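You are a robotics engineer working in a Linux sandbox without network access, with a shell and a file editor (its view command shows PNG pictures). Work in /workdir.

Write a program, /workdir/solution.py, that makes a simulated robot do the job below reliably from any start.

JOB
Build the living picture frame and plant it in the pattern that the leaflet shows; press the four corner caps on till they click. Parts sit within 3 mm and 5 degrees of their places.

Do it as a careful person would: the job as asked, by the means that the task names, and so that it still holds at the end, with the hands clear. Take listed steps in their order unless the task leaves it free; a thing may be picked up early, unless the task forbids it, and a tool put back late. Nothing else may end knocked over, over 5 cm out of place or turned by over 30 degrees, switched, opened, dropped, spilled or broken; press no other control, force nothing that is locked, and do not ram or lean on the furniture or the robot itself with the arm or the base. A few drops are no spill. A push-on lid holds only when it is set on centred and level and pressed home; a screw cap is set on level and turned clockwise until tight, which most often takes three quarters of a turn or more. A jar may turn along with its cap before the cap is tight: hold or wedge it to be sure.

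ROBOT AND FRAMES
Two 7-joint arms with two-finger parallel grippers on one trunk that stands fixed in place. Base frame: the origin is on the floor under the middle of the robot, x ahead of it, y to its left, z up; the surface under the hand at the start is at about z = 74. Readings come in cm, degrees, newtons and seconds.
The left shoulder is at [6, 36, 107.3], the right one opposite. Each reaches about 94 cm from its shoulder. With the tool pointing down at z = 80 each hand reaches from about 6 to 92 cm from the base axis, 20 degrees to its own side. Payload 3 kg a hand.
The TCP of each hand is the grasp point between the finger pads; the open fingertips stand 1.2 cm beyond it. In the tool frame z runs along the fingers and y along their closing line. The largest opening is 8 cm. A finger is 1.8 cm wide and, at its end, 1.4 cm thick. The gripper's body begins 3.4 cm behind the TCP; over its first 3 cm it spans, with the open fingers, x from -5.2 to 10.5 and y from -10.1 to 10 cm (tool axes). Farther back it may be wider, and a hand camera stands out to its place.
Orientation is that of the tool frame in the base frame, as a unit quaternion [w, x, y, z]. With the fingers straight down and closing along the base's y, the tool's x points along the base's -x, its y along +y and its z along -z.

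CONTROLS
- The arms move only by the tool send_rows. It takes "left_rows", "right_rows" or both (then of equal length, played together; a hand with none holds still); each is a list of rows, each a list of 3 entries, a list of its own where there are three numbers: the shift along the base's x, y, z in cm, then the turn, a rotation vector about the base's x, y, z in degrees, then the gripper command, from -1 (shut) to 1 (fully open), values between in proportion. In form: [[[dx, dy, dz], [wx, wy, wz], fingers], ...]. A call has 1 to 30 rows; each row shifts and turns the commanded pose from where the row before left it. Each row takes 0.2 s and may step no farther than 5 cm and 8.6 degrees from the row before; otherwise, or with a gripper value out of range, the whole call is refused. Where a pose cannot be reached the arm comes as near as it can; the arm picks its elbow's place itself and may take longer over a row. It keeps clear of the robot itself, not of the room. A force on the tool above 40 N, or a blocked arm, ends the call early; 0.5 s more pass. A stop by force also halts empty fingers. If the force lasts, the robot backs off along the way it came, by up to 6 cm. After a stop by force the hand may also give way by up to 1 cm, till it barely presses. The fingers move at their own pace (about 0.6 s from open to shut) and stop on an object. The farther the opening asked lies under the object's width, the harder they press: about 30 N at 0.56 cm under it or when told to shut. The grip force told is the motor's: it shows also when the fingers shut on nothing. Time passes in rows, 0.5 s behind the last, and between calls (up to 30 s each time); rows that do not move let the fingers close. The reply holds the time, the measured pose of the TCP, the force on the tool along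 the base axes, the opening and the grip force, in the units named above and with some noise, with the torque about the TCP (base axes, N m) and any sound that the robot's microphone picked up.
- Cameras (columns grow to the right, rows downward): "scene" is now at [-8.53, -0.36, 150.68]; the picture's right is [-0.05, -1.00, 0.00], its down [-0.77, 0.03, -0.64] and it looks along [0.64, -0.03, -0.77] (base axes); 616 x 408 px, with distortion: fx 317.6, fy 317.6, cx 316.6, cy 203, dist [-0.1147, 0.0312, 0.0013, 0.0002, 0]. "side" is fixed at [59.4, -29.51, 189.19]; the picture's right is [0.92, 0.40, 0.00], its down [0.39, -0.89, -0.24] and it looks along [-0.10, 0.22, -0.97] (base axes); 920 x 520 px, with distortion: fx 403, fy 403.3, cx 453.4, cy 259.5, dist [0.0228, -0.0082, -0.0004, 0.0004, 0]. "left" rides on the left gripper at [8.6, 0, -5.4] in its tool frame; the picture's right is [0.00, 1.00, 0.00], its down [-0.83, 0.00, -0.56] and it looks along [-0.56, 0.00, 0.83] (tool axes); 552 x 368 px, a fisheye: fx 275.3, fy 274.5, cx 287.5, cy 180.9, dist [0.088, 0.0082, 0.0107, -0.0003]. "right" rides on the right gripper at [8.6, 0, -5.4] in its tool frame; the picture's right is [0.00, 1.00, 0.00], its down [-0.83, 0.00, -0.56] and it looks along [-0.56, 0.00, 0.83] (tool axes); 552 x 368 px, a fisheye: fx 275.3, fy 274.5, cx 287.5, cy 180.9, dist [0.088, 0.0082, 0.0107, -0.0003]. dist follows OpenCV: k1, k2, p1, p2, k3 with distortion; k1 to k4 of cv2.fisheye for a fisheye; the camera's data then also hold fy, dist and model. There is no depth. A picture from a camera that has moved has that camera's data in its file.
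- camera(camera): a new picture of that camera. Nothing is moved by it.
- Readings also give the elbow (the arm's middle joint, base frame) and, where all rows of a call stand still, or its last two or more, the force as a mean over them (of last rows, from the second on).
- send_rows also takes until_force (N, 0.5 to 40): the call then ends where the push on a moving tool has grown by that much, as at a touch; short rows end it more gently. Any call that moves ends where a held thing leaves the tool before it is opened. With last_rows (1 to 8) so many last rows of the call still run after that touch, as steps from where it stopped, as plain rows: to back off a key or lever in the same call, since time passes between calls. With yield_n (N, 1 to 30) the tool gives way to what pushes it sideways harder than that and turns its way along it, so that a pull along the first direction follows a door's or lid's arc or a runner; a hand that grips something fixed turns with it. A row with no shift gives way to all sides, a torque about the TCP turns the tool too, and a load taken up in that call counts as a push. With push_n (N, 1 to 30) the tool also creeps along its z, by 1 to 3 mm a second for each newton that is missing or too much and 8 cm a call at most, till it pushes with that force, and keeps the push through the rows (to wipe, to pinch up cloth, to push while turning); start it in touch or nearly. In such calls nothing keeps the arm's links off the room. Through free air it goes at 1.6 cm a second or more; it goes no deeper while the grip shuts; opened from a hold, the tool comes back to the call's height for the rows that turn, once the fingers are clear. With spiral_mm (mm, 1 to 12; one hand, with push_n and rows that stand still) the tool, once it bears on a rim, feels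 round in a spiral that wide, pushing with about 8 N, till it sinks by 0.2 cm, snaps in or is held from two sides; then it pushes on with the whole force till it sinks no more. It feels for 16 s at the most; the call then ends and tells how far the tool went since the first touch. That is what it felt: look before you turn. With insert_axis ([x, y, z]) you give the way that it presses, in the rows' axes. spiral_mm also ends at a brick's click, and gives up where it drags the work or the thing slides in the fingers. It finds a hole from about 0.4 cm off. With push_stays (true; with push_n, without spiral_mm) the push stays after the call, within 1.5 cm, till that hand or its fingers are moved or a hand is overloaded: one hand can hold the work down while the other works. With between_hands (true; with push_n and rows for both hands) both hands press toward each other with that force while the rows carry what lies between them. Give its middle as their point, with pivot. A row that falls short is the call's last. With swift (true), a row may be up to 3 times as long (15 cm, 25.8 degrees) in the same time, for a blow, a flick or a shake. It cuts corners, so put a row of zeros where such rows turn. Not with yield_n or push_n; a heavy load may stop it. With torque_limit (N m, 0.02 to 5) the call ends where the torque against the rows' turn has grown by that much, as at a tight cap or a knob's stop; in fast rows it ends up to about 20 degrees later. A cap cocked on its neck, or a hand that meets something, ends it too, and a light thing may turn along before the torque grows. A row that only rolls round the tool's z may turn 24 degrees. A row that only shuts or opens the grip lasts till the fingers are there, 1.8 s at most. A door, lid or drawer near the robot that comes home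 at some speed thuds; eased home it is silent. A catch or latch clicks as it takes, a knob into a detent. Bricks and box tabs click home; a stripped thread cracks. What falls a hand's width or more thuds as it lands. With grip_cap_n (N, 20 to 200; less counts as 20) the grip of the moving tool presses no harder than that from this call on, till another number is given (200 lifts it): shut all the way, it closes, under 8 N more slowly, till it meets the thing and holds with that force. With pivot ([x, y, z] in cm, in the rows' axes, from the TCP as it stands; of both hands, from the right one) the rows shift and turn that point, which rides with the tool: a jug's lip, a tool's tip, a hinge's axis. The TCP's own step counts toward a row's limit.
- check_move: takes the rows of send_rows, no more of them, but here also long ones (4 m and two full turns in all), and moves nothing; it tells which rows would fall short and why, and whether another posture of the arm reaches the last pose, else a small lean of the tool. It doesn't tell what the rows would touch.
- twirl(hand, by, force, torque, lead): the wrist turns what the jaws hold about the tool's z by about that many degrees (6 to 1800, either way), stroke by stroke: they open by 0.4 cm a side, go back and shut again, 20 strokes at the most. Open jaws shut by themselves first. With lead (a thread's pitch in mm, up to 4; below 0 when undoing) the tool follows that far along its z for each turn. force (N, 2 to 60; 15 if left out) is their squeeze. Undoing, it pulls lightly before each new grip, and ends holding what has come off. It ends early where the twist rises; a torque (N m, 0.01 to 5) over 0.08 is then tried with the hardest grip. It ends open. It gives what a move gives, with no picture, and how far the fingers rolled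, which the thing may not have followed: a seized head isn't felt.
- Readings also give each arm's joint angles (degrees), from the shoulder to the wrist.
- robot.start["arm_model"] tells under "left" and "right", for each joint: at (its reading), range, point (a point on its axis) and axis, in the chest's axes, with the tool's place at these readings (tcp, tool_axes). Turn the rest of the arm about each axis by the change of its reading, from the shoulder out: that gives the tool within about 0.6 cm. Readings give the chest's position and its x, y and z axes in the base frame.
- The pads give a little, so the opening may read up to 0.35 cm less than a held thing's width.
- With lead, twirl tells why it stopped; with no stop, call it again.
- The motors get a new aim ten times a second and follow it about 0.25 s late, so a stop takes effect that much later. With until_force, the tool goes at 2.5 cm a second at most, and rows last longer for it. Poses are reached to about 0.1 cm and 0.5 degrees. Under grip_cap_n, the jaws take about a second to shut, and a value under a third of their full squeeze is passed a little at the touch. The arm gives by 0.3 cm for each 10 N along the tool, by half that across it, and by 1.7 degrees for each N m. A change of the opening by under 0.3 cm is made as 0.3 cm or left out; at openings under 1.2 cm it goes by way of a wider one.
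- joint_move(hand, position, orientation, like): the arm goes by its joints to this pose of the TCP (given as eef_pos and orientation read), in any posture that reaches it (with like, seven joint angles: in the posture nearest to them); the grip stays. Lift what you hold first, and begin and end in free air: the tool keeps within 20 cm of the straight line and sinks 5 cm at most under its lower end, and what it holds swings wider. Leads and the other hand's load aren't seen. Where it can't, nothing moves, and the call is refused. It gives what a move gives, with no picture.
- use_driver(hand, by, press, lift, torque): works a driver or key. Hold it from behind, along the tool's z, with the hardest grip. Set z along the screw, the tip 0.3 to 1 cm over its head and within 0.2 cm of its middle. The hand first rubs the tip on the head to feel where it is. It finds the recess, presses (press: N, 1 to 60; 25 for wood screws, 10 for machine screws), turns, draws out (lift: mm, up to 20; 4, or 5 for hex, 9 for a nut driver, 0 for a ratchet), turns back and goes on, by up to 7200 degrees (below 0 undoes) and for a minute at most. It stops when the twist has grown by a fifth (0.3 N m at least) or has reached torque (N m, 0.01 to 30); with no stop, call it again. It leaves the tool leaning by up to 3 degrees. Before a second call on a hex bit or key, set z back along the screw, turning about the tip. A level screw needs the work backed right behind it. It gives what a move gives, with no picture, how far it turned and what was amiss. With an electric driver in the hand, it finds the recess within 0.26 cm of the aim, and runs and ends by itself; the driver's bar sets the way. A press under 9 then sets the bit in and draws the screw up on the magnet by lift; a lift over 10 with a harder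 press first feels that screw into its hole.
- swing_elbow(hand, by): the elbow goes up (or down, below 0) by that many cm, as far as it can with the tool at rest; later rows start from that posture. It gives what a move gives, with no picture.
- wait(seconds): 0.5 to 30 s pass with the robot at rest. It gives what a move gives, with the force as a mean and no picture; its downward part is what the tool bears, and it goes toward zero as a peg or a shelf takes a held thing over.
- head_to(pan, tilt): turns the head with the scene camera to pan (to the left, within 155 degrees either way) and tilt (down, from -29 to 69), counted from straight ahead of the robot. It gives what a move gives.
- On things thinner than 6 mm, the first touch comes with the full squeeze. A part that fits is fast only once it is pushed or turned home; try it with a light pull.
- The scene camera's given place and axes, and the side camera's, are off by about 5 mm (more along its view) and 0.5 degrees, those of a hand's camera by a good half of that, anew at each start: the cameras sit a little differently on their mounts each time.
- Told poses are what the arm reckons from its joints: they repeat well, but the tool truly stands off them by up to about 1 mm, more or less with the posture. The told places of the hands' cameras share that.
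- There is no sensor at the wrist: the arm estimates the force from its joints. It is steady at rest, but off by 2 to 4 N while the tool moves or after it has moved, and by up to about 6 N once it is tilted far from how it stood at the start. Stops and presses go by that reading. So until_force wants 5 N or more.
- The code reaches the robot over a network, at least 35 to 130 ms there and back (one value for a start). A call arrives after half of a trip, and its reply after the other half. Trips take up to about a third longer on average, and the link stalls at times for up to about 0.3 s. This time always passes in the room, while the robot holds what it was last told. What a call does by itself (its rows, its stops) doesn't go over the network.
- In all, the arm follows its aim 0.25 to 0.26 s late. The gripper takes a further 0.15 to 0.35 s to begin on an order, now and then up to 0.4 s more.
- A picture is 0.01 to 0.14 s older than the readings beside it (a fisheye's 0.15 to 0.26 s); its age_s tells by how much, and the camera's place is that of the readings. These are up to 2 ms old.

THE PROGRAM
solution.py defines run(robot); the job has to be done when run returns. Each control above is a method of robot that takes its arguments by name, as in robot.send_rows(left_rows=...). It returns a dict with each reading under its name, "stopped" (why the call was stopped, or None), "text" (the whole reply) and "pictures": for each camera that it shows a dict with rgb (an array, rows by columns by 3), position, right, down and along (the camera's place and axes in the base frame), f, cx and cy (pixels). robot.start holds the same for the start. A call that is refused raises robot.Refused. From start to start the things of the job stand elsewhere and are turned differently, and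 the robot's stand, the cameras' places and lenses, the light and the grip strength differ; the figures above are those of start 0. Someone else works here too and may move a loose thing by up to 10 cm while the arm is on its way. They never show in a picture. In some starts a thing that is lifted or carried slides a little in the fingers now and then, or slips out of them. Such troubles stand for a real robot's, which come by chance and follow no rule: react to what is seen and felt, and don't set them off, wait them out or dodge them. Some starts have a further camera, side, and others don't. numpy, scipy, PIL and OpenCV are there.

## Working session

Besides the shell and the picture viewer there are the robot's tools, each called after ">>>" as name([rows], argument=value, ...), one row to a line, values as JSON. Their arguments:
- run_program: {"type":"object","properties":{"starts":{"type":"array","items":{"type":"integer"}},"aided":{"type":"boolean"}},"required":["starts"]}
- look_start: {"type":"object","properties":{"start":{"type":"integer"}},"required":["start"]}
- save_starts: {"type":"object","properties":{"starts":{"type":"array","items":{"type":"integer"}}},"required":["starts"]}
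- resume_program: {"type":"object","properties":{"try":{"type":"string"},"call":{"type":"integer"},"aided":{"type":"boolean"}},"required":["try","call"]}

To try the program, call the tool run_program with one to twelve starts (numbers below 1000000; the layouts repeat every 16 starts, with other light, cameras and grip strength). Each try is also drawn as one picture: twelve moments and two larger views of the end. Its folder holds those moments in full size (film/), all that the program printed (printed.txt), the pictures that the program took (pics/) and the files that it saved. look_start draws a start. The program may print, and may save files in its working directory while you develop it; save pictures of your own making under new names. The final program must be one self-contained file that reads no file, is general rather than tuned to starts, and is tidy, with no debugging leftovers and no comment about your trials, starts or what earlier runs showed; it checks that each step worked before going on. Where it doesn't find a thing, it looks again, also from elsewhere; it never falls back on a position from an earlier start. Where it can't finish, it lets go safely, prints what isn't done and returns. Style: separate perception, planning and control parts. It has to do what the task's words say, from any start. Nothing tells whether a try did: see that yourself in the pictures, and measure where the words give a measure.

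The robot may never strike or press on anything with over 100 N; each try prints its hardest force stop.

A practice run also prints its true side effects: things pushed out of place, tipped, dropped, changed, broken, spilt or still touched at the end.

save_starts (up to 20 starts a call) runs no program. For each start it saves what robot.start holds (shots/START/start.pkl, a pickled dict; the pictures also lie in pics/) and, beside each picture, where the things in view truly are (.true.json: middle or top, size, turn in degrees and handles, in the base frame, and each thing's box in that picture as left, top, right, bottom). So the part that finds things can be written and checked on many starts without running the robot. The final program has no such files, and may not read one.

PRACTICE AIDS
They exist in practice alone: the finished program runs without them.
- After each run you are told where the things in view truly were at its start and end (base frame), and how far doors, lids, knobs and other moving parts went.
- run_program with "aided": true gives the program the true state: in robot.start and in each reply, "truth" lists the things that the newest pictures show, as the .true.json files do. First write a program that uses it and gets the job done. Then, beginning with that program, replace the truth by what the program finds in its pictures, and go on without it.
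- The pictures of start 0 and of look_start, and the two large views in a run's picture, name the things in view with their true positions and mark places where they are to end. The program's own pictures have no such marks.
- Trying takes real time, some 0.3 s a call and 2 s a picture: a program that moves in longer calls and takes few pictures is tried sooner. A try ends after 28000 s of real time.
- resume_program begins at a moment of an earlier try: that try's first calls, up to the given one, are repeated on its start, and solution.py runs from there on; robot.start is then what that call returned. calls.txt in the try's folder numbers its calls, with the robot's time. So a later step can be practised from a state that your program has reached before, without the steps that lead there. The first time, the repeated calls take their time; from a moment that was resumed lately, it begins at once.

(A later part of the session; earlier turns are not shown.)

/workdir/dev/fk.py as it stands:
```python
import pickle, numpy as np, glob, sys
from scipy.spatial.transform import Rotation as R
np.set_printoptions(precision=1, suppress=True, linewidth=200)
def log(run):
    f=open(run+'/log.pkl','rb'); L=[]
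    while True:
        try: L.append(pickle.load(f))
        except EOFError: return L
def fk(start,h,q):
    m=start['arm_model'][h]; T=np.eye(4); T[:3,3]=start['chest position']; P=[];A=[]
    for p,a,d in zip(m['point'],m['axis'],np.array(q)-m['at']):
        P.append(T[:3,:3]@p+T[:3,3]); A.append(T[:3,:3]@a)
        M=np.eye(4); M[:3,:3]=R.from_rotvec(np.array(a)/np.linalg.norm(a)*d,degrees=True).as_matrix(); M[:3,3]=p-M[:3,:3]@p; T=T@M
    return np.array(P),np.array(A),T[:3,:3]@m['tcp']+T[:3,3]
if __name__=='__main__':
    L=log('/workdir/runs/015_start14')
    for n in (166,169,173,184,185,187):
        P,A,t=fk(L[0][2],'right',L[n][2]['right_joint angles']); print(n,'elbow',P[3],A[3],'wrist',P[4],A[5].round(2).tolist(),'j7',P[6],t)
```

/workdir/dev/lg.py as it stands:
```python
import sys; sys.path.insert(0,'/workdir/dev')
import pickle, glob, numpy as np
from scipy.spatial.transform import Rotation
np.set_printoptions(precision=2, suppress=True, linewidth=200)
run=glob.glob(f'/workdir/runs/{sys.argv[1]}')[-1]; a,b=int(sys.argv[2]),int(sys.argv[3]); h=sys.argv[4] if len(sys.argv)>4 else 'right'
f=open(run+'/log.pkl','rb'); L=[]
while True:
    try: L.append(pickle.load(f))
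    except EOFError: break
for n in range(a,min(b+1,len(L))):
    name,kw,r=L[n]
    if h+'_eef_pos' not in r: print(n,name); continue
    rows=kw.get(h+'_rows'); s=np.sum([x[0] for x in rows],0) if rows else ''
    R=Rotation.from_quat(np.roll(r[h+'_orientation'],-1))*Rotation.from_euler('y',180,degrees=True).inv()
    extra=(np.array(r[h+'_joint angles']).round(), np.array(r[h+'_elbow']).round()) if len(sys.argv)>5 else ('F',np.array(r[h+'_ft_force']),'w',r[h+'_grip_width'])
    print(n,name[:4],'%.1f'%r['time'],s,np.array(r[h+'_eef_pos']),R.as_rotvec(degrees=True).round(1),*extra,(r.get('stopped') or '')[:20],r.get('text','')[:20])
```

```bash
cd /workdir; cat src/60_plan.py
```

```text
# ======================================================================
# Planning
# ======================================================================

HOVER = 6.5             # how far the open hand stays back from a part for the last look
CARRY_LEVEL = 6.8       # of a carried part's lowest point, over the board
PLUG_DROPS = (2.5, 2.9, 3.3)  # the fingers fit neither into a cell nor between plants: a plug is let go from here
LEAST_GAP = 0.1
HANDS_APART = 1.0
PRESSES_PER_SLOT = 3


def tool_attitude(yaw, pitch=0.0):
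    return turn(Z, yaw) @ turn(Y, pitch) @ POINTING_DOWN


def drawn_back(poses, length=HOVER):
    return poses @ shift(0, 0, -length)


class Reach:
    """What one arm can do, by a simple model in which its elbow stands over the line from shoulder to wrist."""
    UPPER_ARM, FOREARM, WRIST_OFFSET, HAND = 32.7, 39.3, 8.8, 20.7

    def __init__(self, shoulder):
        self.shoulder, self.side = np.asarray(shoulder, float), np.sign(shoulder[1])
        self.setbacks = []      # tool poses that did not work out

    def yaw_and_roll(self, poses):
        """The tool's yaw, counted so that the arm can follow it, and the roll that it asks of the wrist."""
        out = drawn_back(poses, self.HAND)[..., :3, 3] - self.shoulder
        bearing = np.degrees(np.arctan2(out[..., 1], out[..., 0]))
        axes = poses @ POINTING_DOWN.T
        yaw = np.degrees(np.arctan2(axes[..., 1, 0] - axes[..., 0, 1], axes[..., 0, 0] + axes[..., 1, 1]))
        roll = (yaw - bearing + 45 * self.side + 180) % 360 - 180 - 45 * self.side
        return bearing + roll, roll

    def posture(self, poses):
        """How far the wrist is from the shoulder, how steeply the upper arm rises, and how far the wrist bends down."""
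        out, axis = drawn_back(poses, self.HAND)[..., :3, 3] - self.shoulder, poses[..., :3, 2]
        wrist = out - self.WRIST_OFFSET * unit(out - axis * (out * axis).sum(-1, keepdims=True))
        stretch, slope = np.linalg.norm(wrist, axis=-1), 90 - angle_between(wrist, Z)
        at_shoulder, at_wrist = (np.degrees(np.arccos(np.clip((a * a + stretch ** 2 - b * b) / (2 * a * stretch), -1, 1)))
                                 for a, b in itertools.permutations((self.UPPER_ARM, self.FOREARM)))
        dip = np.degrees(np.arctan2(-axis[..., 2], (axis * unit(wrist * (1, 1, 0))).sum(-1)))
        return stretch, slope + at_shoulder, dip + slope - at_wrist - 12

    def strain(self, poses):
        """A cost for each tool pose, endless where the arm cannot take it or its elbow would swing out behind."""
        stretch, rise, bend = self.posture(poses)
        roll, tilt = self.yaw_and_roll(poses)[1], angle_between(poses[..., :3, 2], -Z)
        twist = np.abs(roll + 45 * self.side)
        excesses = ((stretch - np.clip(stretch, 28, 65)) / 3.5, roll / 140, tilt / 25, np.maximum(twist - 120, 0) / 20,
                    np.maximum(rise - 88, 0) / 6, np.minimum(bend - 8, 0) / 12)
        cost = np.square(excesses).sum(0)
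        for setback in self.setbacks:
            cost += 2 * np.exp(-np.square((poses - setback)[..., :3, :] / (0.4, 0.4, 0.4, 2.0)).sum((-2, -1)))
        possible = (stretch > 23.5) & (stretch < 70.8) & (twist < 152) & (tilt < 56) & (rise < 104) & (bend > -25)
        return np.where(possible, cost, np.inf)

    def sweep(self, waypoints):
        """Closely spaced poses along straight lines through the waypoints."""
        yaws = self.yaw_and_roll(np.array(waypoints))[0]
        states = np.array([np.r_[pose[:3, 3], rotation_vector(pose @ inverse(tool_attitude(yaw))), yaw]
                           for pose, yaw in zip(waypoints, yaws)])
        dense = [states[:1]]
        for start, end in zip(states, states[1:]):
            count = int(max(np.linalg.norm((end - start)[:3]), np.linalg.norm((end - start)[3:]) / 3)) + 1
            dense.append(np.linspace(start, end, count + 1)[1:])
        dense = np.concatenate(dense)
        return small_motion(dense[:, :6]) @ tool_attitude(dense[:, 6])


def find_route(reach, start, goal, body, obstacles, inner_x):
    """A free path for the hand and its load: straight, over the top, or round by the robot's side."""
    top = max(start[2, 3], goal[2, 3])
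    for rise, inward in [(None, False), *itertools.product((0, 3, 7), (False, True)), (14, True), (22, False)]:
        via = [] if rise is None else [raised(pose, top + rise - pose[2, 3]) for pose in (start, goal)]
        if inward:
            via[1:1] = [shift(min(inner_x - pose[0, 3], 0), 0, 0) @ pose for pose in via]
        path = reach.sweep([start, *via, goal])
        gaps = body.clearance(obstacles, path, 2.5)
        wanted = np.ones(len(path))     # the gap, which may be less near either end and straight over it
        for end in (0, -1):
            away = path[:, :3, 3] - path[end, :3, 3]
            wanted = np.min([wanted, gaps[end] - 0.15 + np.linalg.norm(away, axis=1) / 4,
                             LEAST_GAP + np.linalg.norm(away[:, :2], axis=1) / 4], axis=0)
        strain = reach.strain(path)
        if (gaps >= wanted).all() and (np.isfinite(strain).all() or not np.isfinite(strain[0])):
            return path
    return None


def carrying_pose(arm, tool, level):
    """The pose over this one at which the load clears everything, even if it should slide and tip in the fingers."""
    corners = arm.load.kind.solid.corners().reshape(-1, 3)
    held = carry(inverse(arm.grasp), corners)
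    sag = min(0.7 + 0.4 * np.abs(held[:, 0]).max(), 6.0)
    poses = [raised(tool, level + CARRY_LEVEL + room - carry(tool, held)[:, 2].min()) for room in (sag, sag / 2, 0)]
    return min(poses, key=lambda pose: max(arm.reach.strain(pose), 6))


def showing_pose(arm, tool, things):
    """A pose near this one at which the hand's camera has the bare mat behind the near end of a held slat."""
    held = carry(inverse(arm.grasp), arm.load.kind.edges[:, 0])
    end = held[held[:, 0] > held[:, 0].max() - 2.2]
    marks = np.concatenate([end + X * slide for slide in (-1, 1)])
    eye, options = CAMERA_MOUNT[:3, 3], []
    for ahead, aside in itertools.product(range(0, 13, 2), (0, -3, 3)):
        pose = shift((ahead * tool[:3, 0] + aside * tool[:3, 1]) * (1, 1, 0)) @ tool
        busy = things.hide(carry(pose, eye), carry(pose, eye + 40 * unit(marks - eye))).mean()
        options.append((6 * busy + 0.05 * (ahead + abs(aside)) + 0.5 * max(arm.reach.strain(pose), 4), pose))
    return min(options, key=lambda option: option[0])[1]


def vantage(reach, target, span, yaw, pitch, obstacles):
    """A tool pose whose camera looks at the target from about this direction and distance, or None."""
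    for extra, turned, lowered in sorted(itertools.product((0, 4, 9), (1, 0.6, 0.2), (0, 10, 20, 30, 40)),
                                         key=lambda change: 2 * change[0] + 50 * (1 - change[1]) + change[2]):
        camera = make_pose((tool_attitude(yaw * turned, pitch - lowered) @ CAMERA_MOUNT)[:3, :3], target)
        pose = drawn_back(camera, span + extra) @ inverse(CAMERA_MOUNT)
        if reach.strain(pose) < 7 and hand_boxes(8.0).clearance(obstacles, pose[None])[0] > 1.5:
            return pose
    return None


@dataclass(eq=False)
class Grips:
    """The ways to hold a part across one of its widths: tool poses in its frame, and what speaks against each."""
    width: float
    tools: np.ndarray
    costs: np.ndarray


@cache
def grips_of(kind):
    closings = [[Y]] if kind is PLUG else [[Y], [Z, -Z]]
    return [grips_across(kind, axes) for axes in closings]


def grips_across(kind, closings):
    width = 2 * kind.half @ np.abs(closings[0])
    count = int((kind.half[0] - 0.9) / 0.7)
    offsets = 0.7 * np.arange(-count, count + 1) if kind.is_slat else np.arange(-2, 3) * 0.3 * kind.half[0] ** 0.5
    tools, costs = [], []
    for closing, lean, (rank, bite) in itertools.product(closings, range(0, 360, 10), enumerate(kind.bites)):
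        approach = carry(turn(closing, lean), X)
        if abs(approach[0]) > (0.7 if kind.is_slat else 0.0 if closing[2] else 1.0) + 1e-6:
            continue
        surface = np.min(kind.half / np.maximum(np.abs(approach), 1e-6))
        axes = np.array([np.cross(closing, approach), closing, approach]).T
        sideways, reluctance = (X, 0.2) if kind.is_slat else (axes[:, 0], 4.0)
        for offset in offsets:
            tools.append(make_pose(axes, offset * sideways + approach * (bite - FINGERTIP - surface)))
            costs.append(0.5 * rank + reluctance * offset ** 2 / kind.half[0])
    tools, costs = np.array(tools), np.array(costs)
    pads = [plane_grid(shift(0, side * (width / 2 - 0.3), 0.3) @ turn(X, 90), 0.8, 0.8, 0.2).reshape(-1, 3)
            for side in (-1, 1)]
    contact = np.min([(kind.bearing or kind.body).contain(carry(tools, pad).reshape(-1, 3)).reshape(len(tools), -1).mean(1)
                      for pad in pads], axis=0)
    near_end = carry(inverse(tools), kind.body.corners().reshape(-1, 3))[..., 0].max(1)
    costs += 1.0 - contact / contact.max() + 4.0 * (near_end > 8.35) + 0.4 * (kind.is_slat & (near_end < 5))
    keep = (contact > 0.3 * contact.max()) & ((PALM + CAMERA_BODY).clearance(kind.solid, tools) > 0.15)
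    return Grips(width, tools[keep], costs[keep])


def shoulder_grips():
    """Ways to lift a cap that barely shows over the mat's edge, with the lowest corner of the pads."""
    leans = np.arange(-40, 41, 5)
    heights = MAT_THICKNESS + LEAST_GAP + 0.04 + 0.15 * np.abs(np.sin(np.radians(leans))) - CAP.half[2]
    tools = [shift(0, 0, height) @ tool_attitude(0, lean) @ shift(0.75 * np.sign(lean), 0, -FINGERTIP)
             for lean, height in zip(leans, heights)]
    return Grips(2 * CAP.half[1], np.array(tools), np.full(len(tools), 5.0))


@dataclass(eq=False)
class Leg:
    """One hand's share in moving a part: how it holds the part, and where it takes it."""
    arm: "Arm"
    grasp: np.ndarray
    width: float
    opening: float
    goal: np.ndarray
    cost: float
    skew: float = 0.0

    def tool_at(self, part):
        return part.pose @ turn(X, self.skew) @ self.grasp


def release_opening(kind, width):
    return width + (0.3 if kind is PLUG else 0.9)


def rate_grips(reach, grips, poses, opening, obstacles):
    """For each pose of a part and each grip, what it costs to have the hand there and to come and go."""
    tools = poses[:, None] @ grips.tools
    stages = (tools, drawn_back(tools), raised(tools, HOVER))
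    costs, downward = np.full(tools.shape[:2], np.inf), tools[..., 2, 2] < -0.5
    costs[downward] = np.max([reach.strain(stage[downward]) for stage in stages], axis=0)
    near, hand = obstacles.near(poses[:, :3, 3].mean(0), 45), hand_boxes(opening)
    for stage in stages:
        fit = np.isfinite(costs)
        gaps = hand.clearance(near, stage[fit], 1.0)
        costs[fit] += np.where(gaps > LEAST_GAP, 0.25 / (np.abs(gaps) + 0.15) - 0.25 / 1.15, np.inf)
    return costs


def pick_options(arm, part, grips, obstacles):
    """For each grip: the cost of taking the part so, the twin of its pose that is meant, and the opening.

    A slat at the end of the arm's reach is taken askew; the closing fingers then tip it a little.
    """
    kind = part.kind
    ways = [(0, 2.2, 0.0), (0, 1.3, 0.4), (0, 0.7, 1.2)]
    if kind.is_slat and np.linalg.norm((part.place - arm.reach.shoulder)[:2]) > 76:
        ways += [(skew, 3.0, abs(skew) / 6) for skew in (-20, -14, -8, 8, 14, 20)]
    skews, margins, _ = np.array(ways).T
    eyes = (drawn_back((part.pose @ kind.twins)[:, None] @ grips.tools) @ CAMERA_MOUNT)[..., :3, 3]
    near, marks = obstacles.near(part.place, 20), carry(part.pose, rectangle(*0.7 * kind.half[:2], 0))
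    unseen = sum(near.hide(mark, eyes.reshape(-1, 3)) for mark in marks).reshape(eyes.shape[:2])
    costs = np.concatenate([rate_grips(arm.reach, grips, part.pose @ turn(X, skew) @ kind.twins,
                                       grips.width + margin, obstacles) + extra + unseen for skew, margin, extra in ways])
    way, twin = np.divmod(costs.argmin(0), kind.symmetry)
    return costs.min(0) + grips.costs, kind.twins[twin], grips.width + margins[way], skews[way]


def place_options(arm, kind, grips, goals, obstacles):
    """For each grip: the cost of setting the part down so, and the goal that suits it."""
    poses, extras = map(np.array, zip(*goals))
    costs = rate_grips(arm.reach, grips, poses, release_opening(kind, grips.width), obstacles) + extras[:, None]
    return costs.min(0), poses[costs.argmin(0)]


def plan_direct(arms, part, goals, obstacles, makeshifts=()):
    """The best single leg that takes a part to one of the goals, each a pose with a cost; or None."""
    legs = []
    for arm, grips in itertools.product(arms, [*grips_of(part.kind), *makeshifts]):
        taking, twins, openings, skews = pick_options(arm, part, grips, obstacles)
        if np.isfinite(taking).any():
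            placing, poses = place_options(arm, part.kind, grips, goals, obstacles)
            best = (taking + placing).argmin()
            crossing = np.maximum(-arm.reach.side * part.place[1], 0) / 6
            legs.append(Leg(arm, twins[best] @ grips.tools[best], grips.width, openings[best],
                            poses[best] @ inverse(twins[best]), (taking + placing)[best] + crossing, skews[best]))
    return min((leg for leg in legs if np.isfinite(leg.cost)), key=lambda leg: leg.cost, default=None)


def plan_handover(arms, part, goals, obstacles, meeting):
    """Two legs that roll a slat over by passing it from hand to hand at the meeting point; or None."""
    kind, plans = part.kind, []
    for (giver, taker), (given, taken) in itertools.product((arms, arms[::-1]), itertools.permutations(grips_of(kind))):
        taking, twins, openings, skews = pick_options(giver, part, given, obstacles)
        placing, poses = place_options(taker, kind, taken, goals, obstacles)
        if not (np.isfinite(taking).any() and np.isfinite(placing).any()):
            continue
        opening = taken.width + 2.2
        for yaw, roll in itertools.product(range(0, 360, 45), (45, 135, 225, 315)):
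            middle = shift(meeting) @ turn(Z, yaw) @ turn(X, roll)
            costs = []
            for arm, grips, cost in ((giver, given, taking), (taker, taken, placing + taken.costs)):
                tools = middle @ grips.tools
                own_side = drawn_back(tools, Reach.HAND)[:, 1, 3] * arm.reach.side > 4
                costs.append(cost + np.where(own_side, arm.reach.strain(tools), np.inf))
            seconds = np.flatnonzero(np.isfinite(costs[1]))
            for first in np.argsort(costs[0])[:min(25, np.isfinite(costs[0]).sum()) * bool(len(seconds))]:
                other = hand_boxes(given.width + 2.2).moved(given.tools[first])
                gaps = hand_boxes(opening).clearance(other, taken.tools[seconds], 3.0)
                totals = costs[0][first] + costs[1][seconds] + np.where(gaps > HANDS_APART, 3.0 - gaps, np.inf)
                second, twin = seconds[totals.argmin()], twins[first]
                plans.append([Leg(giver, twin @ given.tools[first], given.width, openings[first],
                                  middle @ inverse(twin), totals.min(), skews[first]),
                              Leg(taker, twin @ taken.tools[second], taken.width, opening,
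                                  poses[second] @ inverse(twin), 0.0)])
    return min((legs for legs in plans if np.isfinite(legs[0].cost)), key=lambda legs: legs[0].cost, default=None)


def slot_goals(slot, board):
    drops = PLUG_DROPS if slot.kind is PLUG else (0.0,)
    return [(raised(board @ slot.pose @ twin, drop), 0.6 * rank)
            for rank, drop in enumerate(drops) for twin in slot.kind.twins]


def free_spots(scene, part):
    """Poses of the part upright on free places of the mat, roomy ones near the board and the robot first."""
    bench, kind, obstacles = scene.bench, part.kind, scene.obstacles(part)
    x0, x1, y0, y1 = np.add(bench.mat, (5, -5, 6, -6))
    spots = np.array([bench.site @ shift(x, y, kind.half[2] - BOARD_THICKNESS) @ turn(Z, yaw)
                      for x in np.arange(x0, x1, 2.0) for y in np.arange(y0, y1, 2.0)
                      for yaw in ((0, 90) if kind.is_slat else (0,))])
    x, y = (kind.half[0] + 1.5, 4.2) if kind.is_slat else (kind.half[0] + 2.5, kind.half[0] + 2.5)
    room = Boxes([shift(0, 0, 2.5)], [(x, y, 2.2 + kind.half[2])])
    ends = carry(inverse(bench.site) @ spots, np.array([X, -X]) * kind.half[0])[..., 0]
    spots = spots[(room.clearance(obstacles, spots, 0.5) > 0) & (ends.min(1) > bench.mat[0] + 1)]
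    cramped = sum(room.grown((margin, margin, 0)).clearance(obstacles, spots, 0.5) < 0 for margin in (2, 4, 6, 8))
    local = carry(inverse(bench.site), spots[:, :3, 3])
    costs = np.hypot(local[:, 0] + 8, 0.5 * local[:, 1]) + 0.2 * np.abs(spots[:, 1, 3] - part.place[1])
    costs += cramped * (5.0 if kind is CAP else 1.0)
    chosen = []
    for spot in spots[np.argsort(costs)]:
        if len(chosen) < 8 and all(distance(spot, other) > 6 for other in chosen):
            chosen.append(spot)
    return chosen


def resting_goals(bench, part, spot):
    """Ways to leave a part on a spot so that it ends upright, or at least nearer to that."""
    kind = part.kind
    if kind.is_slat:
        rolls = (90, -90) if part.tilt > 135 else (0,)
        attitudes = [(twin @ turn(X, roll), 0.0) for twin in kind.twins for roll in rolls]
    else:
        tilts = (90, 100, 110, 120) if part.tilt > 135 else (0, 10, 20, 30) if part.tilt > 30 else (0,)
        attitudes = [(turn(Z, yaw) @ turn(Y, side * tilt), 0.8 * rank)
                     for yaw in range(0, 360, 45) for rank, tilt in enumerate(tilts) for side in (-1, 1)]
    return [(grounded(bench, kind, spot @ attitude), cost) for attitude, cost in attitudes]


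def shifting_goals(bench, part, spot):
    """Ways to leave a part on a spot with the same side up; flat if the hand can manage that."""
    goals = []
    for pose, cost in ((laid_flat(bench, part.kind, part.pose), 0.0), (part.pose, 3.0)):
        turned = turned_in_place(make_pose(pose[:3, :3], spot[:3, 3]), turn(Z, np.arange(0, 360, 15)))
        goals += [(goal, cost) for goal in grounded(bench, part.kind, turned)
                  if not part.kind.is_slat or abs(unit(goal[:2, 0]) @ spot[:2, 0]) > 0.99]
    return goals


def with_twins(kind, goals):
    """The goals, each in the two of its like attitudes in which the fingers close most nearly level."""
    return [(twin, cost) for goal, cost in goals for twin in sorted(goal @ kind.twins, key=lambda pose: abs(pose[2, 1]))[:2]]


@dataclass(eq=False)
class Transfer:
    """How a part is to be moved: into a slot, or without one to a better place or attitude."""
    part: Part
    legs: list
    slot: Slot = None


@dataclass(eq=False)
class Press:
    """How a part that stands in the mouth of its slot is to be pushed home with the shut fingertips."""
    part: Part
    arm: "Arm"
    tool: np.ndarray
    depth: float
    slot: Slot


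def plan_straight_in(scene, arms, pairs):
    for slot in dict.fromkeys(slot for slot, _ in pairs):
        plans = [Transfer(part, [leg], slot) for own, part in pairs if own is slot and part.tilt < 45
                 and (leg := plan_direct(arms, part, slot_goals(slot, scene.bench.board), scene.obstacles(part)))]
        if plans:
            return min(plans, key=lambda plan: plan.legs[0].cost)
    return None


def plan_by_stages(scene, arms, slot, part):
    """The first move for a part that one hand cannot take into its slot in one go; or None."""
    bench = scene.bench
    meeting = (np.clip(bench.board[0, 3] - 8, 50, 57), 0.0, bench.level + 20)
    goals, obstacles = slot_goals(slot, bench.board), scene.obstacles(part)
    rolled = part.kind.is_slat and part.tilt > 45
    if rolled and (legs := plan_handover(arms, part, goals, obstacles, meeting)):
        return Transfer(part, legs, slot)
    spots = (spot for spot in free_spots(scene, part) if plan_direct(arms, Part(part.kind, spot), goals, obstacles))
    for spot in itertools.islice(spots, 3):
        resting = resting_goals(bench, part, spot)
        if rolled and (legs := plan_handover(arms, part, resting, obstacles, meeting)):
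            return Transfer(part, legs)
        if not rolled and (leg := plan_direct(arms, part, resting, obstacles)):
            return Transfer(part, [leg])
    return None


def plan_shift(scene, arms, part):
    """A move that takes a part, as it lies, to a free spot; or None."""
    makeshifts = [shoulder_grips()] if part.kind is CAP else []
    for spot in [spot for spot in free_spots(scene, part) if distance(spot, part.pose) > 3][:4]:
        goals = with_twins(part.kind, shifting_goals(scene.bench, part, spot))
        if leg := plan_direct(arms, part, goals, scene.obstacles(part), makeshifts):
            return Transfer(part, [leg])
    return None


def plan_press(scene, arms, slot, part):
    """A push on the highest place of a part's top, if the part stands in the mouth of this slot; or None."""
    seat = scene.bench.board @ slot.pose
    offset, turned = (part.pose - seat)[:3, 3], slot.misfit(scene.bench.board, part.pose)[1]
    if np.linalg.norm(offset[:2]) > (1.2 if part.kind is PLUG else 0.5) or offset[2] > part.kind.entry - 0.5 \
            or turned > (15 if part.kind.is_slat else 30) or slot.presses >= PRESSES_PER_SLOT:
        return None
    x, y, z = part.kind.half
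    spots = rectangle(x - 0.4, y - 0.4, z) if part.kind is PLUG else rectangle(max(x - 2.5, 0), 0, z)
    point = max(carry(part.pose, spots), key=lambda spot: spot[2])
    poses = np.array([drawn_back(shift(point) @ tool_attitude(yaw, pitch), FINGERTIP + 0.016 * abs(pitch))
                      for yaw in range(-90, 91, 15) for pitch in (0, -10, -20, -30)])
    gaps = hand_boxes(0.0).clearance(scene.obstacles(part), raised(poses, 0.4), 1.0)
    costs = np.array([arm.reach.strain(raised(poses, 4)) + arm.reach.strain(poses) for arm in arms])
    costs += np.where(gaps > LEAST_GAP, 1.0 - gaps, np.inf)
    arm, pose = np.unravel_index(costs.argmin(), costs.shape)
    return Press(part, arms[arm], poses[pose], point[2] - seat[2, 3] - z, slot) if np.isfinite(costs.min()) else None


def lies_in_the_way(scene, part):
    """Whether a loose part rests on the board, on the frame or on a part that is wanted now."""
    loose = scene.loose
    beneath = boxes_of(other for other in scene.parts if other is not part
                       and (other not in loose or any(slot.takes(other) for slot in scene.open_slots)))
    beneath += BOARD.solid.moved(scene.bench.board)
    return part.kind.body.clearance(beneath, raised(part.pose, -0.8)[None])[0] < -0.4


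def candidate_plans(scene, arms):
    """What could be done next, the most pressing first; None stands for what cannot be done."""
    for slot in scene.open_slots:
        parts = [slot.part] if slot.part else filter(slot.takes, scene.loose)
        yield from (plan_press(scene, arms, slot, part) for part in parts)
    in_the_way = sorted((part for part in scene.loose if lies_in_the_way(scene, part)), key=lambda part: -part.place[2])
    for parts in [[part] for part in in_the_way] + [scene.loose]:
        pairs = [(slot, part) for slot in scene.open_slots for part in parts if not slot.part and slot.takes(part)]
        yield plan_straight_in(scene, arms, pairs)
        first_slots = {part: slot for slot, part in reversed(pairs)}
        yield from (plan_by_stages(scene, arms, slot, part) for part, slot in first_slots.items())
        yield from (plan_shift(scene, arms, part) for part in (parts if len(parts) == 1 else first_slots))


def plan_next(scene, arms):
    return next(filter(None, candidate_plans(scene, arms)), None)


def lay_down_goals(scene, arm):
    """Where the hand could leave the part that it holds, the best first: on free spots, or else right under it."""
    part, hand = arm.load, hand_boxes(arm.width + 0.9)
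    options = [goal for spot in free_spots(scene, part) for goal in shifting_goals(scene.bench, part, spot)]
    goals, costs = map(np.array, zip(*options, (grounded(scene.bench, part.kind, part.pose), 20.0)))
    gaps = hand.clearance(scene.obstacles(part), goals @ arm.grasp, 0.5)
    return goals[np.argsort(costs + arm.reach.strain(goals @ arm.grasp) - 20 * gaps)[:12]]
```

```bash
cd /workdir; cat dev/judge.py; cat dev/plugerr.py; cat dev/plughist.py
```

```text
# usage: judge.py prefix... ; misfit of every part against the frame's own pose (aided runs: last truth; others: results/*.txt)
import sys,re,os; sys.path.insert(0,'/workdir/dev')
import pickle, glob, numpy as np
np.set_printoptions(precision=2, suppress=True, linewidth=200)
def log(run):
    f=open(run+'/log.pkl','rb'); L=[]
    while True:
        try: L.append(pickle.load(f))
        except EOFError: return L
SP={'long frame':([(6.4,0),(-6.4,0)],78.1,(1,.5)),'short frame':([(0,12.2),(0,-12.2)],78.1,(.7,1)),'long div':([(0,0)],77.6,(1,.3)),'short div':([(0,0),(0,5.8),(0,-5.8)],77.8,(.7,.5)),'plug':([(x,y) for x in (2.9,-2.9) for y in (8.7,2.9,-2.9,-8.7)],79.03,(0,0))}
def misfits(T):
    c=np.mean([t['centre'] for t in T if 'frame side' in t['name']],0)[:2]; rows=[]
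    for n,(spots,z,w) in SP.items():
        for t in T:
            if n in t['name']:
                p=np.array(t['centre'][:2])-c; s=min(np.array(spots),key=lambda s:np.linalg.norm(p-s)); rows.append((n,t,s,p-s,np.array(w),z))
    J=lambda s:np.array([[1,0,-s[1]],[0,1,s[0]]])
    x=np.linalg.lstsq(np.concatenate([J(s)*w[:,None] for n,t,s,d,w,z in rows]),np.concatenate([d*w for n,t,s,d,w,z in rows]),rcond=None)[0]
    return [(n,t,s,d-J(s)@x,t['centre'][2]-z,abs((t['yaw']-np.degrees(x[2])+45)%90-45)) for n,t,s,d,w,z in rows]
if __name__=='__main__':
  P=[]
  for run in sorted(sum((glob.glob(f'/workdir/runs/{a}*') for a in sys.argv[1:]),[])):
    L=log(run); T=L[-1][2].get('truth')
    if not T or 'built and planted' not in open(run+'/trace.txt').read(): print(run[14:],'not done'); continue
    M=misfits(T['things'] if isinstance(T,dict) else T); P+=[m[3] for m in M if m[0]=='plug']
    print(run[14:],'%.0fs'%(L[-2][2].get('time',0)),'|'.join(f"{n} "+'%.2f %.1f %.0f %.0f'%tuple(np.abs([(np.linalg.norm(m[3]),m[4],m[5],m[1].get('tilt',0)) for m in M if m[0]==n]).max(0)) for n in SP))
  P=np.array(P); print(len(P),'plugs mean',P.mean(0),'sd',P.std(0),'largest',np.sort(np.linalg.norm(P,axis=1))[-8:])
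import sys,re; sys.path.insert(0,'/workdir/dev')
import pickle, glob, numpy as np
np.set_printoptions(precision=2, suppress=True, linewidth=200)
def log(run):
    f=open(run+'/log.pkl','rb'); L=[]
    while True:
        try: L.append(pickle.load(f))
        except EOFError: return L
E=[]
for run in sorted(sum((glob.glob(f'/workdir/runs/{a}*') for a in sys.argv[1:] if a!='v'),[])):
    L=log(run); T=L[-1][2].get('truth')
    if not T: continue
    T=T['things'] if isinstance(T,dict) else T
    by=lambda n:[t for t in T if n in t['name']]
    sides=by('frame side'); c=np.mean([t['centre'] for t in sides],0)
    tr=open(run+'/trace.txt').read(); 
    if 'built and planted' not in tr: continue
    yaw=float((re.findall(r'\]   board .*\[(.*?)\]\n',tr) or ['0'])[-1].split()[-1])
    R=np.array([[np.cos(np.radians(yaw)),np.sin(np.radians(yaw))],[-np.sin(np.radians(yaw)),np.cos(np.radians(yaw))]])
    for blk in tr.split('PLAN')[1:]:
        m=re.match(r'.*plug \[.*?t(\d+) -> \w+ plug at x (\S+), y (\S+) of the board (.*)',blk)
        if not m or 'examine True' not in blk: continue
        s=np.array([float(m[2]),float(m[3])]); t=min(by('plug'),key=lambda t:np.linalg.norm(R@(np.array(t['centre'])-c)[:2]-s))
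        e=R@(np.array(t['centre'])-c)[:2]-s; E.append(e)
        g=lambda k:re.sub(' +',' ',re.findall(k+r' (.*)',blk)[-1])
        if 'v' in sys.argv: print(run[14:],s,e,'t'+m[1],m[4][0],m[4].split('yaw')[1],'| held',g('held')[:38],'| ex',g('examine')[7:26])
E=np.array(E); print(len(E),'mean',E.mean(0),'sd',E.std(0),'largest',np.sort(np.linalg.norm(E,axis=1))[-6:])
import sys; sys.path.insert(0,'/workdir/dev')
from fk import *
np.set_printoptions(precision=2)
L=log('runs/'+sys.argv[1]); seen={}
for n,(k,kw,r) in enumerate(L):
    T=r.get('truth')
    if k!='camera' or not T: continue
    T=T['things'] if isinstance(T,dict) else T
    sides=[t for t in T if 'frame side' in t['name']]
    if len(sides)<4: continue
    c=np.mean([t['centre'] for t in sides],0)
    for t in T:
        p=np.array(t['centre'])-c
        if any(w in t['name'] for w in sys.argv[2:]) and abs(p[0])<7 and abs(p[1])<12:
            key=(t['name'],round(p[0]/2.9),round(p[1]/2.9)); v=(*np.round(t['centre'],1),t['yaw'],t['tilt'])
            if seen.get(key)!=v: print(n,t['name'][:8],p,t['yaw'],t['tilt'],'c',c[:2]); seen[key]=v
```

```bash
cd /workdir; python3 dev/judge.py 028; python3 dev/plugerr.py 028_start57 v; python3 dev/plughist.py 028_start57 plug div | tail -40
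```

```text
028_start51 968s long frame 0.10 0.0 0 0|short frame 0.08 0.0 0 0|long div 0.05 0.0 0 0|short div 0.07 0.0 0 0|plug 0.11 0.1 1 0
028_start53 968s long frame 0.10 0.0 0 0|short frame 0.06 0.0 0 0|long div 0.05 0.0 0 0|short div 0.05 0.0 0 0|plug 0.19 0.1 0 0
028_start54 956s long frame 0.08 0.0 0 0|short frame 0.06 0.0 0 0|long div 0.05 0.0 0 0|short div 0.07 0.0 1 1|plug 0.14 0.1 1 0
028_start57 1059s long frame 0.08 0.0 0 0|short frame 0.06 0.0 0 0|long div 0.05 0.0 0 3|short div 0.08 0.0 1 2|plug 0.33 0.1 2 0
028_start58 934s long frame 0.01 0.0 0 0|short frame 0.06 0.0 0 0|long div 0.05 0.0 0 0|short div 0.07 0.0 1 0|plug 0.16 0.1 1 0
028_start61 925s long frame 0.10 0.0 0 0|short frame 0.07 0.0 0 0|long div 0.05 0.0 0 0|short div 0.06 0.0 0 0|plug 0.10 0.1 0 0
028_start62 1121s long frame 0.11 0.0 0 0|short frame 0.08 0.0 0 0|long div 0.07 0.0 0 1|short div 0.09 0.0 0 0|plug 0.21 0.1 1 0
028_start63 956s long frame 0.07 0.0 0 0|short frame 0.06 0.0 0 0|long div 0.06 0.0 0 0|short div 0.06 0.0 0 0|plug 0.21 0.1 1 0
64 plugs mean [ 0.02 -0.01] sd [0.08 0.06] largest [0.14 0.16 0.16 0.16 0.19 0.21 0.21 0.33]
028_start57 [2.9 8.7] [-0.1 -0. ] t0 l  -63>-1 tilt 0>0 | held [-0.02 0.01 -0.01 -0.51 -0.14 0.05] su | ex [0.02 0.02 0. ] [0.
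028_start57 [2.9 2.9] [ 0. -0.] t0 l  -4>-91 tilt 0>0 | held [-0.05 0.01 -0. -0.38 0.38 -0.01] sup  | ex [-0.04 -0.03 0. ] [
028_start57 [ 2.9 -2.9] [-0. -0.] t0 l  0>-91 tilt 10>10 | held [-0.05 0.02 -0. -0.36 0.55 0.11] sup 0 | ex [-0.04 0.09 -0. ] [
028_start57 [ 2.9 -8.7] [0.2 0.1] t0 l  -90>-1 tilt 20>20 | held [-0.01 0.01 0.03 -0.32 1.21 0.13] sup  | ex [-0. 0.02 -0. ] [0.
028_start57 [-2.9  8.7] [0.1 0. ] t0 l  -5>-1 tilt 0>0 | held [ 0.01 0.01 0. -0.21 -0.54 0.02] sup 0 | ex [-0. 0. 0.] [0. 0.0
028_start57 [-2.9  2.9] [ 0.  -0.1] t0 l  -37>-91 tilt 0>0 | held [-0.01 0.01 -0. -0.41 0.43 -0.03] sup  | ex [-0.04 -0.06 -0. ] 
028_start57 [-2.9 -2.9] [ 0.3  -0.19] t0 l  27>-1 tilt 30>30 | held [-0.03 0. 0.01 -1.06 1.7 0.63] sup 0.7 | ex [-0.01 -0.1 -0. ] [
028_start57 [-2.9 -8.7] [ 0.1 -0.1] t8 l  85>-91 tilt 3>10 | held [-0.02 0.02 0.04 0.43 -0.36 -0.16] sup | ex [ 0.04 0.09 -0. ] [
8 mean [ 0.08 -0.04] sd [0.12 0.08] largest [0.1  0.1  0.1  0.14 0.22 0.36]
388 long div [-0.05  0.1   6.6 ] -90.0 0 c [72.05  0.5 ]
400 long div [-0.05  0.05 -0.5 ] -91.0 0 c [71.45  0.55]
419 short di [ 0.05 -0.05  6.4 ] -1.0 0 c [71.45  0.55]
430 long div [-0.05 -0.05 -0.5 ] -91.0 0 c [71.45  0.55]
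430 short di [ 0.05  0.05 -0.3 ] 0.0 0 c [71.45  0.55]
447 short di [0.05 5.75 6.5 ] -1.0 1 c [71.45  0.55]
458 long div [-0.05  0.05 -0.5 ] -91.0 0 c [71.45  0.55]
458 short di [ 0.15  5.75 -0.3 ] 0.0 0 c [71.45  0.55]
476 short di [-0.05 -5.95  6.4 ] -1.0 0 c [71.45  0.55]
487 long div [ 0.05  0.05 -0.5 ] -91.0 0 c [71.45  0.55]
487 short di [-0.05 -5.75 -0.3 ] -1.0 0 c [71.45  0.55]
502 purple e [3.05 8.75 9.3 ] -91.0 0 c [71.45  0.55]
512 purple e [2.95 8.65 0.9 ] -91.0 0 c [71.45  0.55]
525 blue ech [2.95 2.85 9.2 ] 180.0 1 c [71.45  0.55]
535 blue ech [2.95 2.85 0.9 ] 179.0 0 c [71.45  0.55]
549 golden s [ 2.95 -3.05  9.5 ] 179.0 0 c [71.45  0.55]
559 golden s [ 2.85 -2.95  1.  ] 179.0 0 c [71.45  0.55]
573 houselee [ 2.95 -8.85  9.4 ] -1.0 0 c [71.45  0.55]
583 houselee [ 2.95 -8.65  0.9 ] 1.0 0 c [71.45  0.55]
596 houselee [-2.75  8.85  9.1 ] 0.0 1 c [71.45  0.55]
606 houselee [-2.65  8.75  0.9 ] 0.0 0 c [71.45  0.55]
619 golden s [-2.85  2.85  9.2 ] -91.0 1 c [71.45  0.55]
629 golden s [-2.85  2.85  1.  ] -91.0 0 c [71.45  0.55]
643 blue ech [-2.85 -2.95  9.6 ] 179.0 1 c [71.45  0.55]
653 long div [ 0.05  0.05 -0.5 ] -91.0 3 c [71.45  0.55]
653 short di [-0.05 -5.75 -0.3 ] -1.0 2 c [71.45  0.55]
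653 blue ech [-2.65 -3.05  0.9 ] -179.0 0 c [71.45  0.55]
667 purple e [-2.95 -8.65  9.2 ] -90.0 1 c [71.45  0.55]
677 purple e [-2.95 -8.75  0.9 ] -91.0 0 c [71.45  0.55]
```

```bash
cd /workdir; grep -n "PLAN\|Mishap\|spiral" runs/028_start57/trace.txt | cut -c1-220 | sed -n 1,60p
```

```text
11:[77 p21 110s] PLAN 1.8s long side [70.0, -24.4, 76.9] t0 -> long side at x 6.5, y 0.0 of the board r c3.0 o3.3 k0 g[-7.2, 0.0, 0.9] yaw 0>90 tilt 10>10
23:[109 p26 179s] PLAN 0.9s long side [70.0, -19.0, 76.9] t0 -> long side at x -6.5, y 0.0 of the board r c1.1 o4.2 k0 g[7.7, -0.0, 0.9] yaw 0>90 tilt 0>0
35:[141 p31 224s] PLAN 0.8s short side [76.5, -29.9, 76.9] t0 -> short side at x 0.0, y 12.3 of the board r c2.1 o4.2 k0 g[2.3, -0.0, 0.9] yaw 0>0 tilt 10>10
47:[173 p36 268s] PLAN 0.4s short side [81.6, -45.2, 76.8] t9 -> short side at x 0.0, y -12.3 of the board r c1.5 o4.2 k0 g[-0.7, 0.0, 0.9] yaw 60>0 tilt 9>0
59:[206 p41 315s] PLAN 0.8s cap [87.8, -29.3, 75.7] t0 -> cap at x 6.4, y 12.2 of the board r c8.4 o4.0 k0 g[-0.0, -0.0, 1.0] yaw 0>30 tilt 30>30
67:[233 p43 353s] PLAN 0.5s cap [91.3, -35.2, 75.7] t0 -> cap at x 6.4, y -12.2 of the board r c7.6 o4.0 k0 g[0.0, -0.0, 1.0] yaw 5>30 tilt 30>30
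75:[259 p45 390s] PLAN 8.5s cap [90.6, -45.8, 74.8] t0 -> None r c10.0 o4.0 k0 g[0.1, 0.1, 1.7] yaw -5>-20 tilt 25>25
80:[291 p51 444s] PLAN 0.7s cap [77.9, -32.3, 75.7] t0 -> cap at x -6.4, y 12.2 of the board r c2.1 o4.0 k0 g[-0.3, 0.0, 0.8] yaw 1>45 tilt 0>0
88:[317 p53 482s] PLAN 6.5s None
93:[345 p61 530s] PLAN 0.8s cap [52.2, -45.6, 74.7] t0 -> cap at x -6.4, y -12.2 of the board r c1.7 o4.0 k0 g[-0.0, -0.3, 0.8] yaw -89>15 tilt 0>0
101:[371 p63 574s] PLAN 1.0s long divider [56.5, 0.5, 76.8] t0 -> long divider at x 0.0, y 0.0 of the board l c0.6 o3.0 k0 g[-3.5, 0.0, 0.9] yaw -90>-90 tilt 0>0
109:[394 p66 620s]   spiral stopped in row 4 (left hand): it sank and bears again, or is held from two sides; the commanded pose is now the measured one ["left joints allow a turn about the tool's z of: [170.0, -200.0]",
113:[400 p67 626s] PLAN 1.4s short divider [59.5, -35.5, 76.6] t0 -> short divider at x 0.0, y 0.0 of the board r c0.9 o3.0 k0 g[2.1, -0.0, 0.9] yaw 0>-1 tilt 0>0
123:[430 p71 671s] PLAN 0.9s short divider [59.5, -31.0, 76.6] t0 -> short divider at x 0.0, y 5.8 of the board r c1.5 o3.0 k0 g[2.3, -0.0, 0.9] yaw 0>-1 tilt 10>10
133:[458 p75 712s] PLAN 0.3s short divider [59.5, -40.0, 76.6] t0 -> short divider at x 0.0, y -5.8 of the board r c0.5 o3.0 k0 g[2.1, 0.0, 0.9] yaw 0>-1 tilt 0>0
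143:[487 p79 754s] PLAN 0.4s purple plug [76.1, 21.5, 76.4] t0 -> purple plug at x 2.9, y 8.7 of the board l c0.8 o6.7 k0 g[0.0, 0.0, 1.8] yaw -63>-1 tilt 0>0
151:[512 p82 794s] PLAN 0.3s blue plug [61.8, 44.3, 76.4] t0 -> blue plug at x 2.9, y 2.9 of the board l c1.3 o6.7 k0 g[-0.0, -0.0, 1.8] yaw -4>-91 tilt 0>0
159:[535 p85 829s] PLAN 0.3s gold plug [83.3, 32.6, 76.4] t0 -> gold plug at x 2.9, y -2.9 of the board l c2.0 o6.7 k0 g[0.0, 0.3, 1.8] yaw 0>-91 tilt 10>10
167:[559 p88 866s] PLAN 0.4s green plug [61.5, 22.5, 76.4] t0 -> green plug at x 2.9, y -8.7 of the board l c4.1 o6.7 k0 g[0.6, -0.0, 1.8] yaw -90>-1 tilt 20>20
176:[583 p91 901s] PLAN 0.2s green plug [53.6, 41.8, 76.4] t0 -> green plug at x -2.9, y 8.7 of the board l c0.7 o6.7 k0 g[0.0, 0.0, 1.8] yaw -5>-1 tilt 0>0
184:[606 p94 937s] PLAN 0.2s gold plug [73.2, 37.9, 76.4] t0 -> gold plug at x -2.9, y 2.9 of the board l c2.3 o6.7 k0 g[0.0, 0.0, 1.8] yaw -37>-91 tilt 0>0
192:[629 p97 971s] PLAN 0.1s blue plug [90.1, 40.6, 76.4] t0 -> blue plug at x -2.9, y -2.9 of the board l c5.3 o6.7 k0 g[0.0, 1.0, 1.8] yaw 27>-1 tilt 30>30
201:[653 p100 1008s] PLAN 0.1s purple plug [73.8, 47.3, 76.0] t8 -> purple plug at x -2.9, y -8.7 of the board l c2.7 o6.7 k0 g[-0.0, -0.3, 1.8] yaw 85>-91 tilt 3>10
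```

```bash
cd /workdir; sed -n 192,201p runs/028_start57/trace.txt | cut -c1-260; python3 dev/lg.py 028_start57 638 655 left; sed -n 101,113p runs/028_start57/trace.txt | cut -c1-420
```

```text
[629 p97 971s] PLAN 0.1s blue plug [90.1, 40.6, 76.4] t0 -> blue plug at x -2.9, y -2.9 of the board l c5.3 o6.7 k0 g[0.0, 1.0, 1.8] yaw 27>-1 tilt 30>30
[632 p98 977s]   track True [ 0.03  0.14  0.08  0.03 -0.29 -0.22] sup 0.91
[637 p98 985s]   hold 4.54
[640 p98 990s]   elbow left 24.5 18.5
[643 p99 995s]   held [-0.03  0.    0.01 -1.06  1.7   0.63] sup 0.77
[643 p99 995s]   board [-0.    0.07 -0.04] 0.90 [-0.51 -0.07 -0.97]
[647 p99 1001s]   lined [-0.   -0.01] [-0.23 -0.01 -0.2 ]
[653 p100 1008s]   board [0.03 0.03 0.02] 0.88 [-0.51  0.   -1.01]
[653 p100 1008s]   examine True 1 [-0.01 -0.1  -0.  ] [0.1  0.46]
[653 p100 1008s] PLAN 0.1s purple plug [73.8, 47.3, 76.0] t8 -> purple plug at x -2.9, y -8.7 of the board l c2.7 o6.7 k0 g[-0.0, -0.3, 1.8] yaw 85>-91 tilt 3>10
638 send 986.9 [0.  0.  1.8] [89.02 40.14 80.06] [  7.2 -29.5  25.6] F [-0.7 -1.6 -0.9] w 4.54  
639 send 988.7 [0.   0.   8.19] [89.03 40.11 88.22] [  7.2 -29.5  25.6] F [ 0.9 -0.1 -1.3] w 4.54  
640 swin 989.7  [89.04 40.12 88.23] [  6.9 -29.3  25.8] F [ 0.4 -1.  -0.3] w 4.54  
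641 send 993.7 [-21.49 -42.44   0.02] [67.47 -2.38 88.21] [ -0.3 -29.8  -0.5] F [ 0.3 -0.9 -1.9] w 4.54  
642 wait 994.9  [67.46 -2.37 88.2 ] [ -0.5 -29.8  -0.5] F [ 0.2 -1.  -1.7] w 4.54  
643 camera
644 send 997.9 [ 0.04  0.11 -3.34] [67.55 -2.26 84.85] [ -1.2 -31.7  -0.8] F [-0.3 -1.2 -0.6] w 4.54  
645 send 998.9 [-0.05 -0.   -0.39] [67.56 -2.29 84.52] [ -1.5 -31.7  -0.7] F [-1.8 -0.7 -0.8] w 4.54  
646 send 1000.0 [-0.03  0.01 -0.46] [67.49 -2.2  84.03] [ -1.6 -31.7  -0.7] F [-0.7  0.1 -2. ] w 4.54  
647 send 1001.0 [ 0.   -0.02 -0.32] [67.5  -2.26 83.77] [ -1.6 -31.7  -0.7] F [ 0.8 -1.9 -1.9] w 4.54  
648 send 1002.9 [ 0.    0.   -1.51] [67.5  -2.23 82.22] [ -1.5 -31.7  -0.7] F [-0.1 -0.6 -0.5] w 4.54  
649 send 1004.4 [0. 0. 0.] [67.5  -2.29 82.22] [ -1.4 -31.7  -0.1] F [ 0.8 -1.  -0.6] w 5.14  
650 wait 1005.6  [67.51 -2.29 82.24] [ -1.5 -31.7  -0.1] F [ 1.4 -1.3 -0.3] w 4.84  
651 send 1007.4 [0.  0.  6.5] [67.49 -2.28 88.74] [ -1.5 -31.6  -0.1] F [ 0.6 -1.5  0. ] w 4.84  
652 wait 1008.5  [67.5  -2.27 88.73] [ -1.5 -31.7  -0.1] F [ 0.6 -1.6  0.1] w 4.84  
653 camera
654 swin 1010.2  [67.53 -2.25 88.78] [ -1.4 -31.8  -0.6] F [ 1.6 -2.3  0.5] w 4.84  
655 send 1014.4 [ 6.04 49.19 -4.44] [73.57 46.9  84.31] [ 1.  -2.8 85.1] F [ 0.7 -2.3 -0.6] w 6.74  
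[371 p63 574s] PLAN 1.0s long divider [56.5, 0.5, 76.8] t0 -> long divider at x 0.0, y 0.0 of the board l c0.6 o3.0 k0 g[-3.5, 0.0, 0.9] yaw -90>-90 tilt 0>0
[375 p64 583s]   track True [-0.04  0.05  0.01 -0.01 -0.04 -0.34] sup 0.97
[380 p64 591s]   hold 0.75
[385 p65 598s]   held [-0.04  0.03 -0.01  0.19 -0.15  0.25] sup 0.81
[388 p66 601s]   held [-0.01  0.01  0.01  0.09 -0.18 -0.03] sup 0.89
[388 p66 601s]   board [ 0.02 -0.01 -0.08] 0.94 [ 0.08 -0.05  0.01]
[392 p66 606s]   lined [ 0.02 -0.07] [-0.27 -0.41  0.33]
[393 p66 611s]   rise 0.45 [ 0.1  -0.08] F [3.8 0.5 2.9]
[394 p66 620s]   spiral stopped in row 4 (left hand): it sank and bears again, or is held from two sides; the commanded pose is now the measured one ["left joints allow a turn about the tool's z of: [170.0, -200.0]", 'the left tool went since the first touch: [-0.78, 0.15, -0.37]', 'stopped in row 4 (left hand): it sank and bears again, or is held from two sides; the commanded pose is now the measured one']
[394 p66 620s] !! [] stopped in row 4 (left hand): it sank and bears again, or is held from two sides; the commanded pose is now the measured one
[400 p67 626s]   board [-0.63  0.01 -0.89] 0.94 [ 0.1  -0.06 -0.07]
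[400 p67 626s]   examine True 1 [-0.09  0.08  0.  ] [0.12 0.21]
[400 p67 626s] PLAN 1.4s short divider [59.5, -35.5, 76.6] t0 -> short divider at x 0.0, y 0.0 of the board r c0.9 o3.0 k0 g[2.1, -0.0, 0.9] yaw 0>-1 tilt 0>0
```

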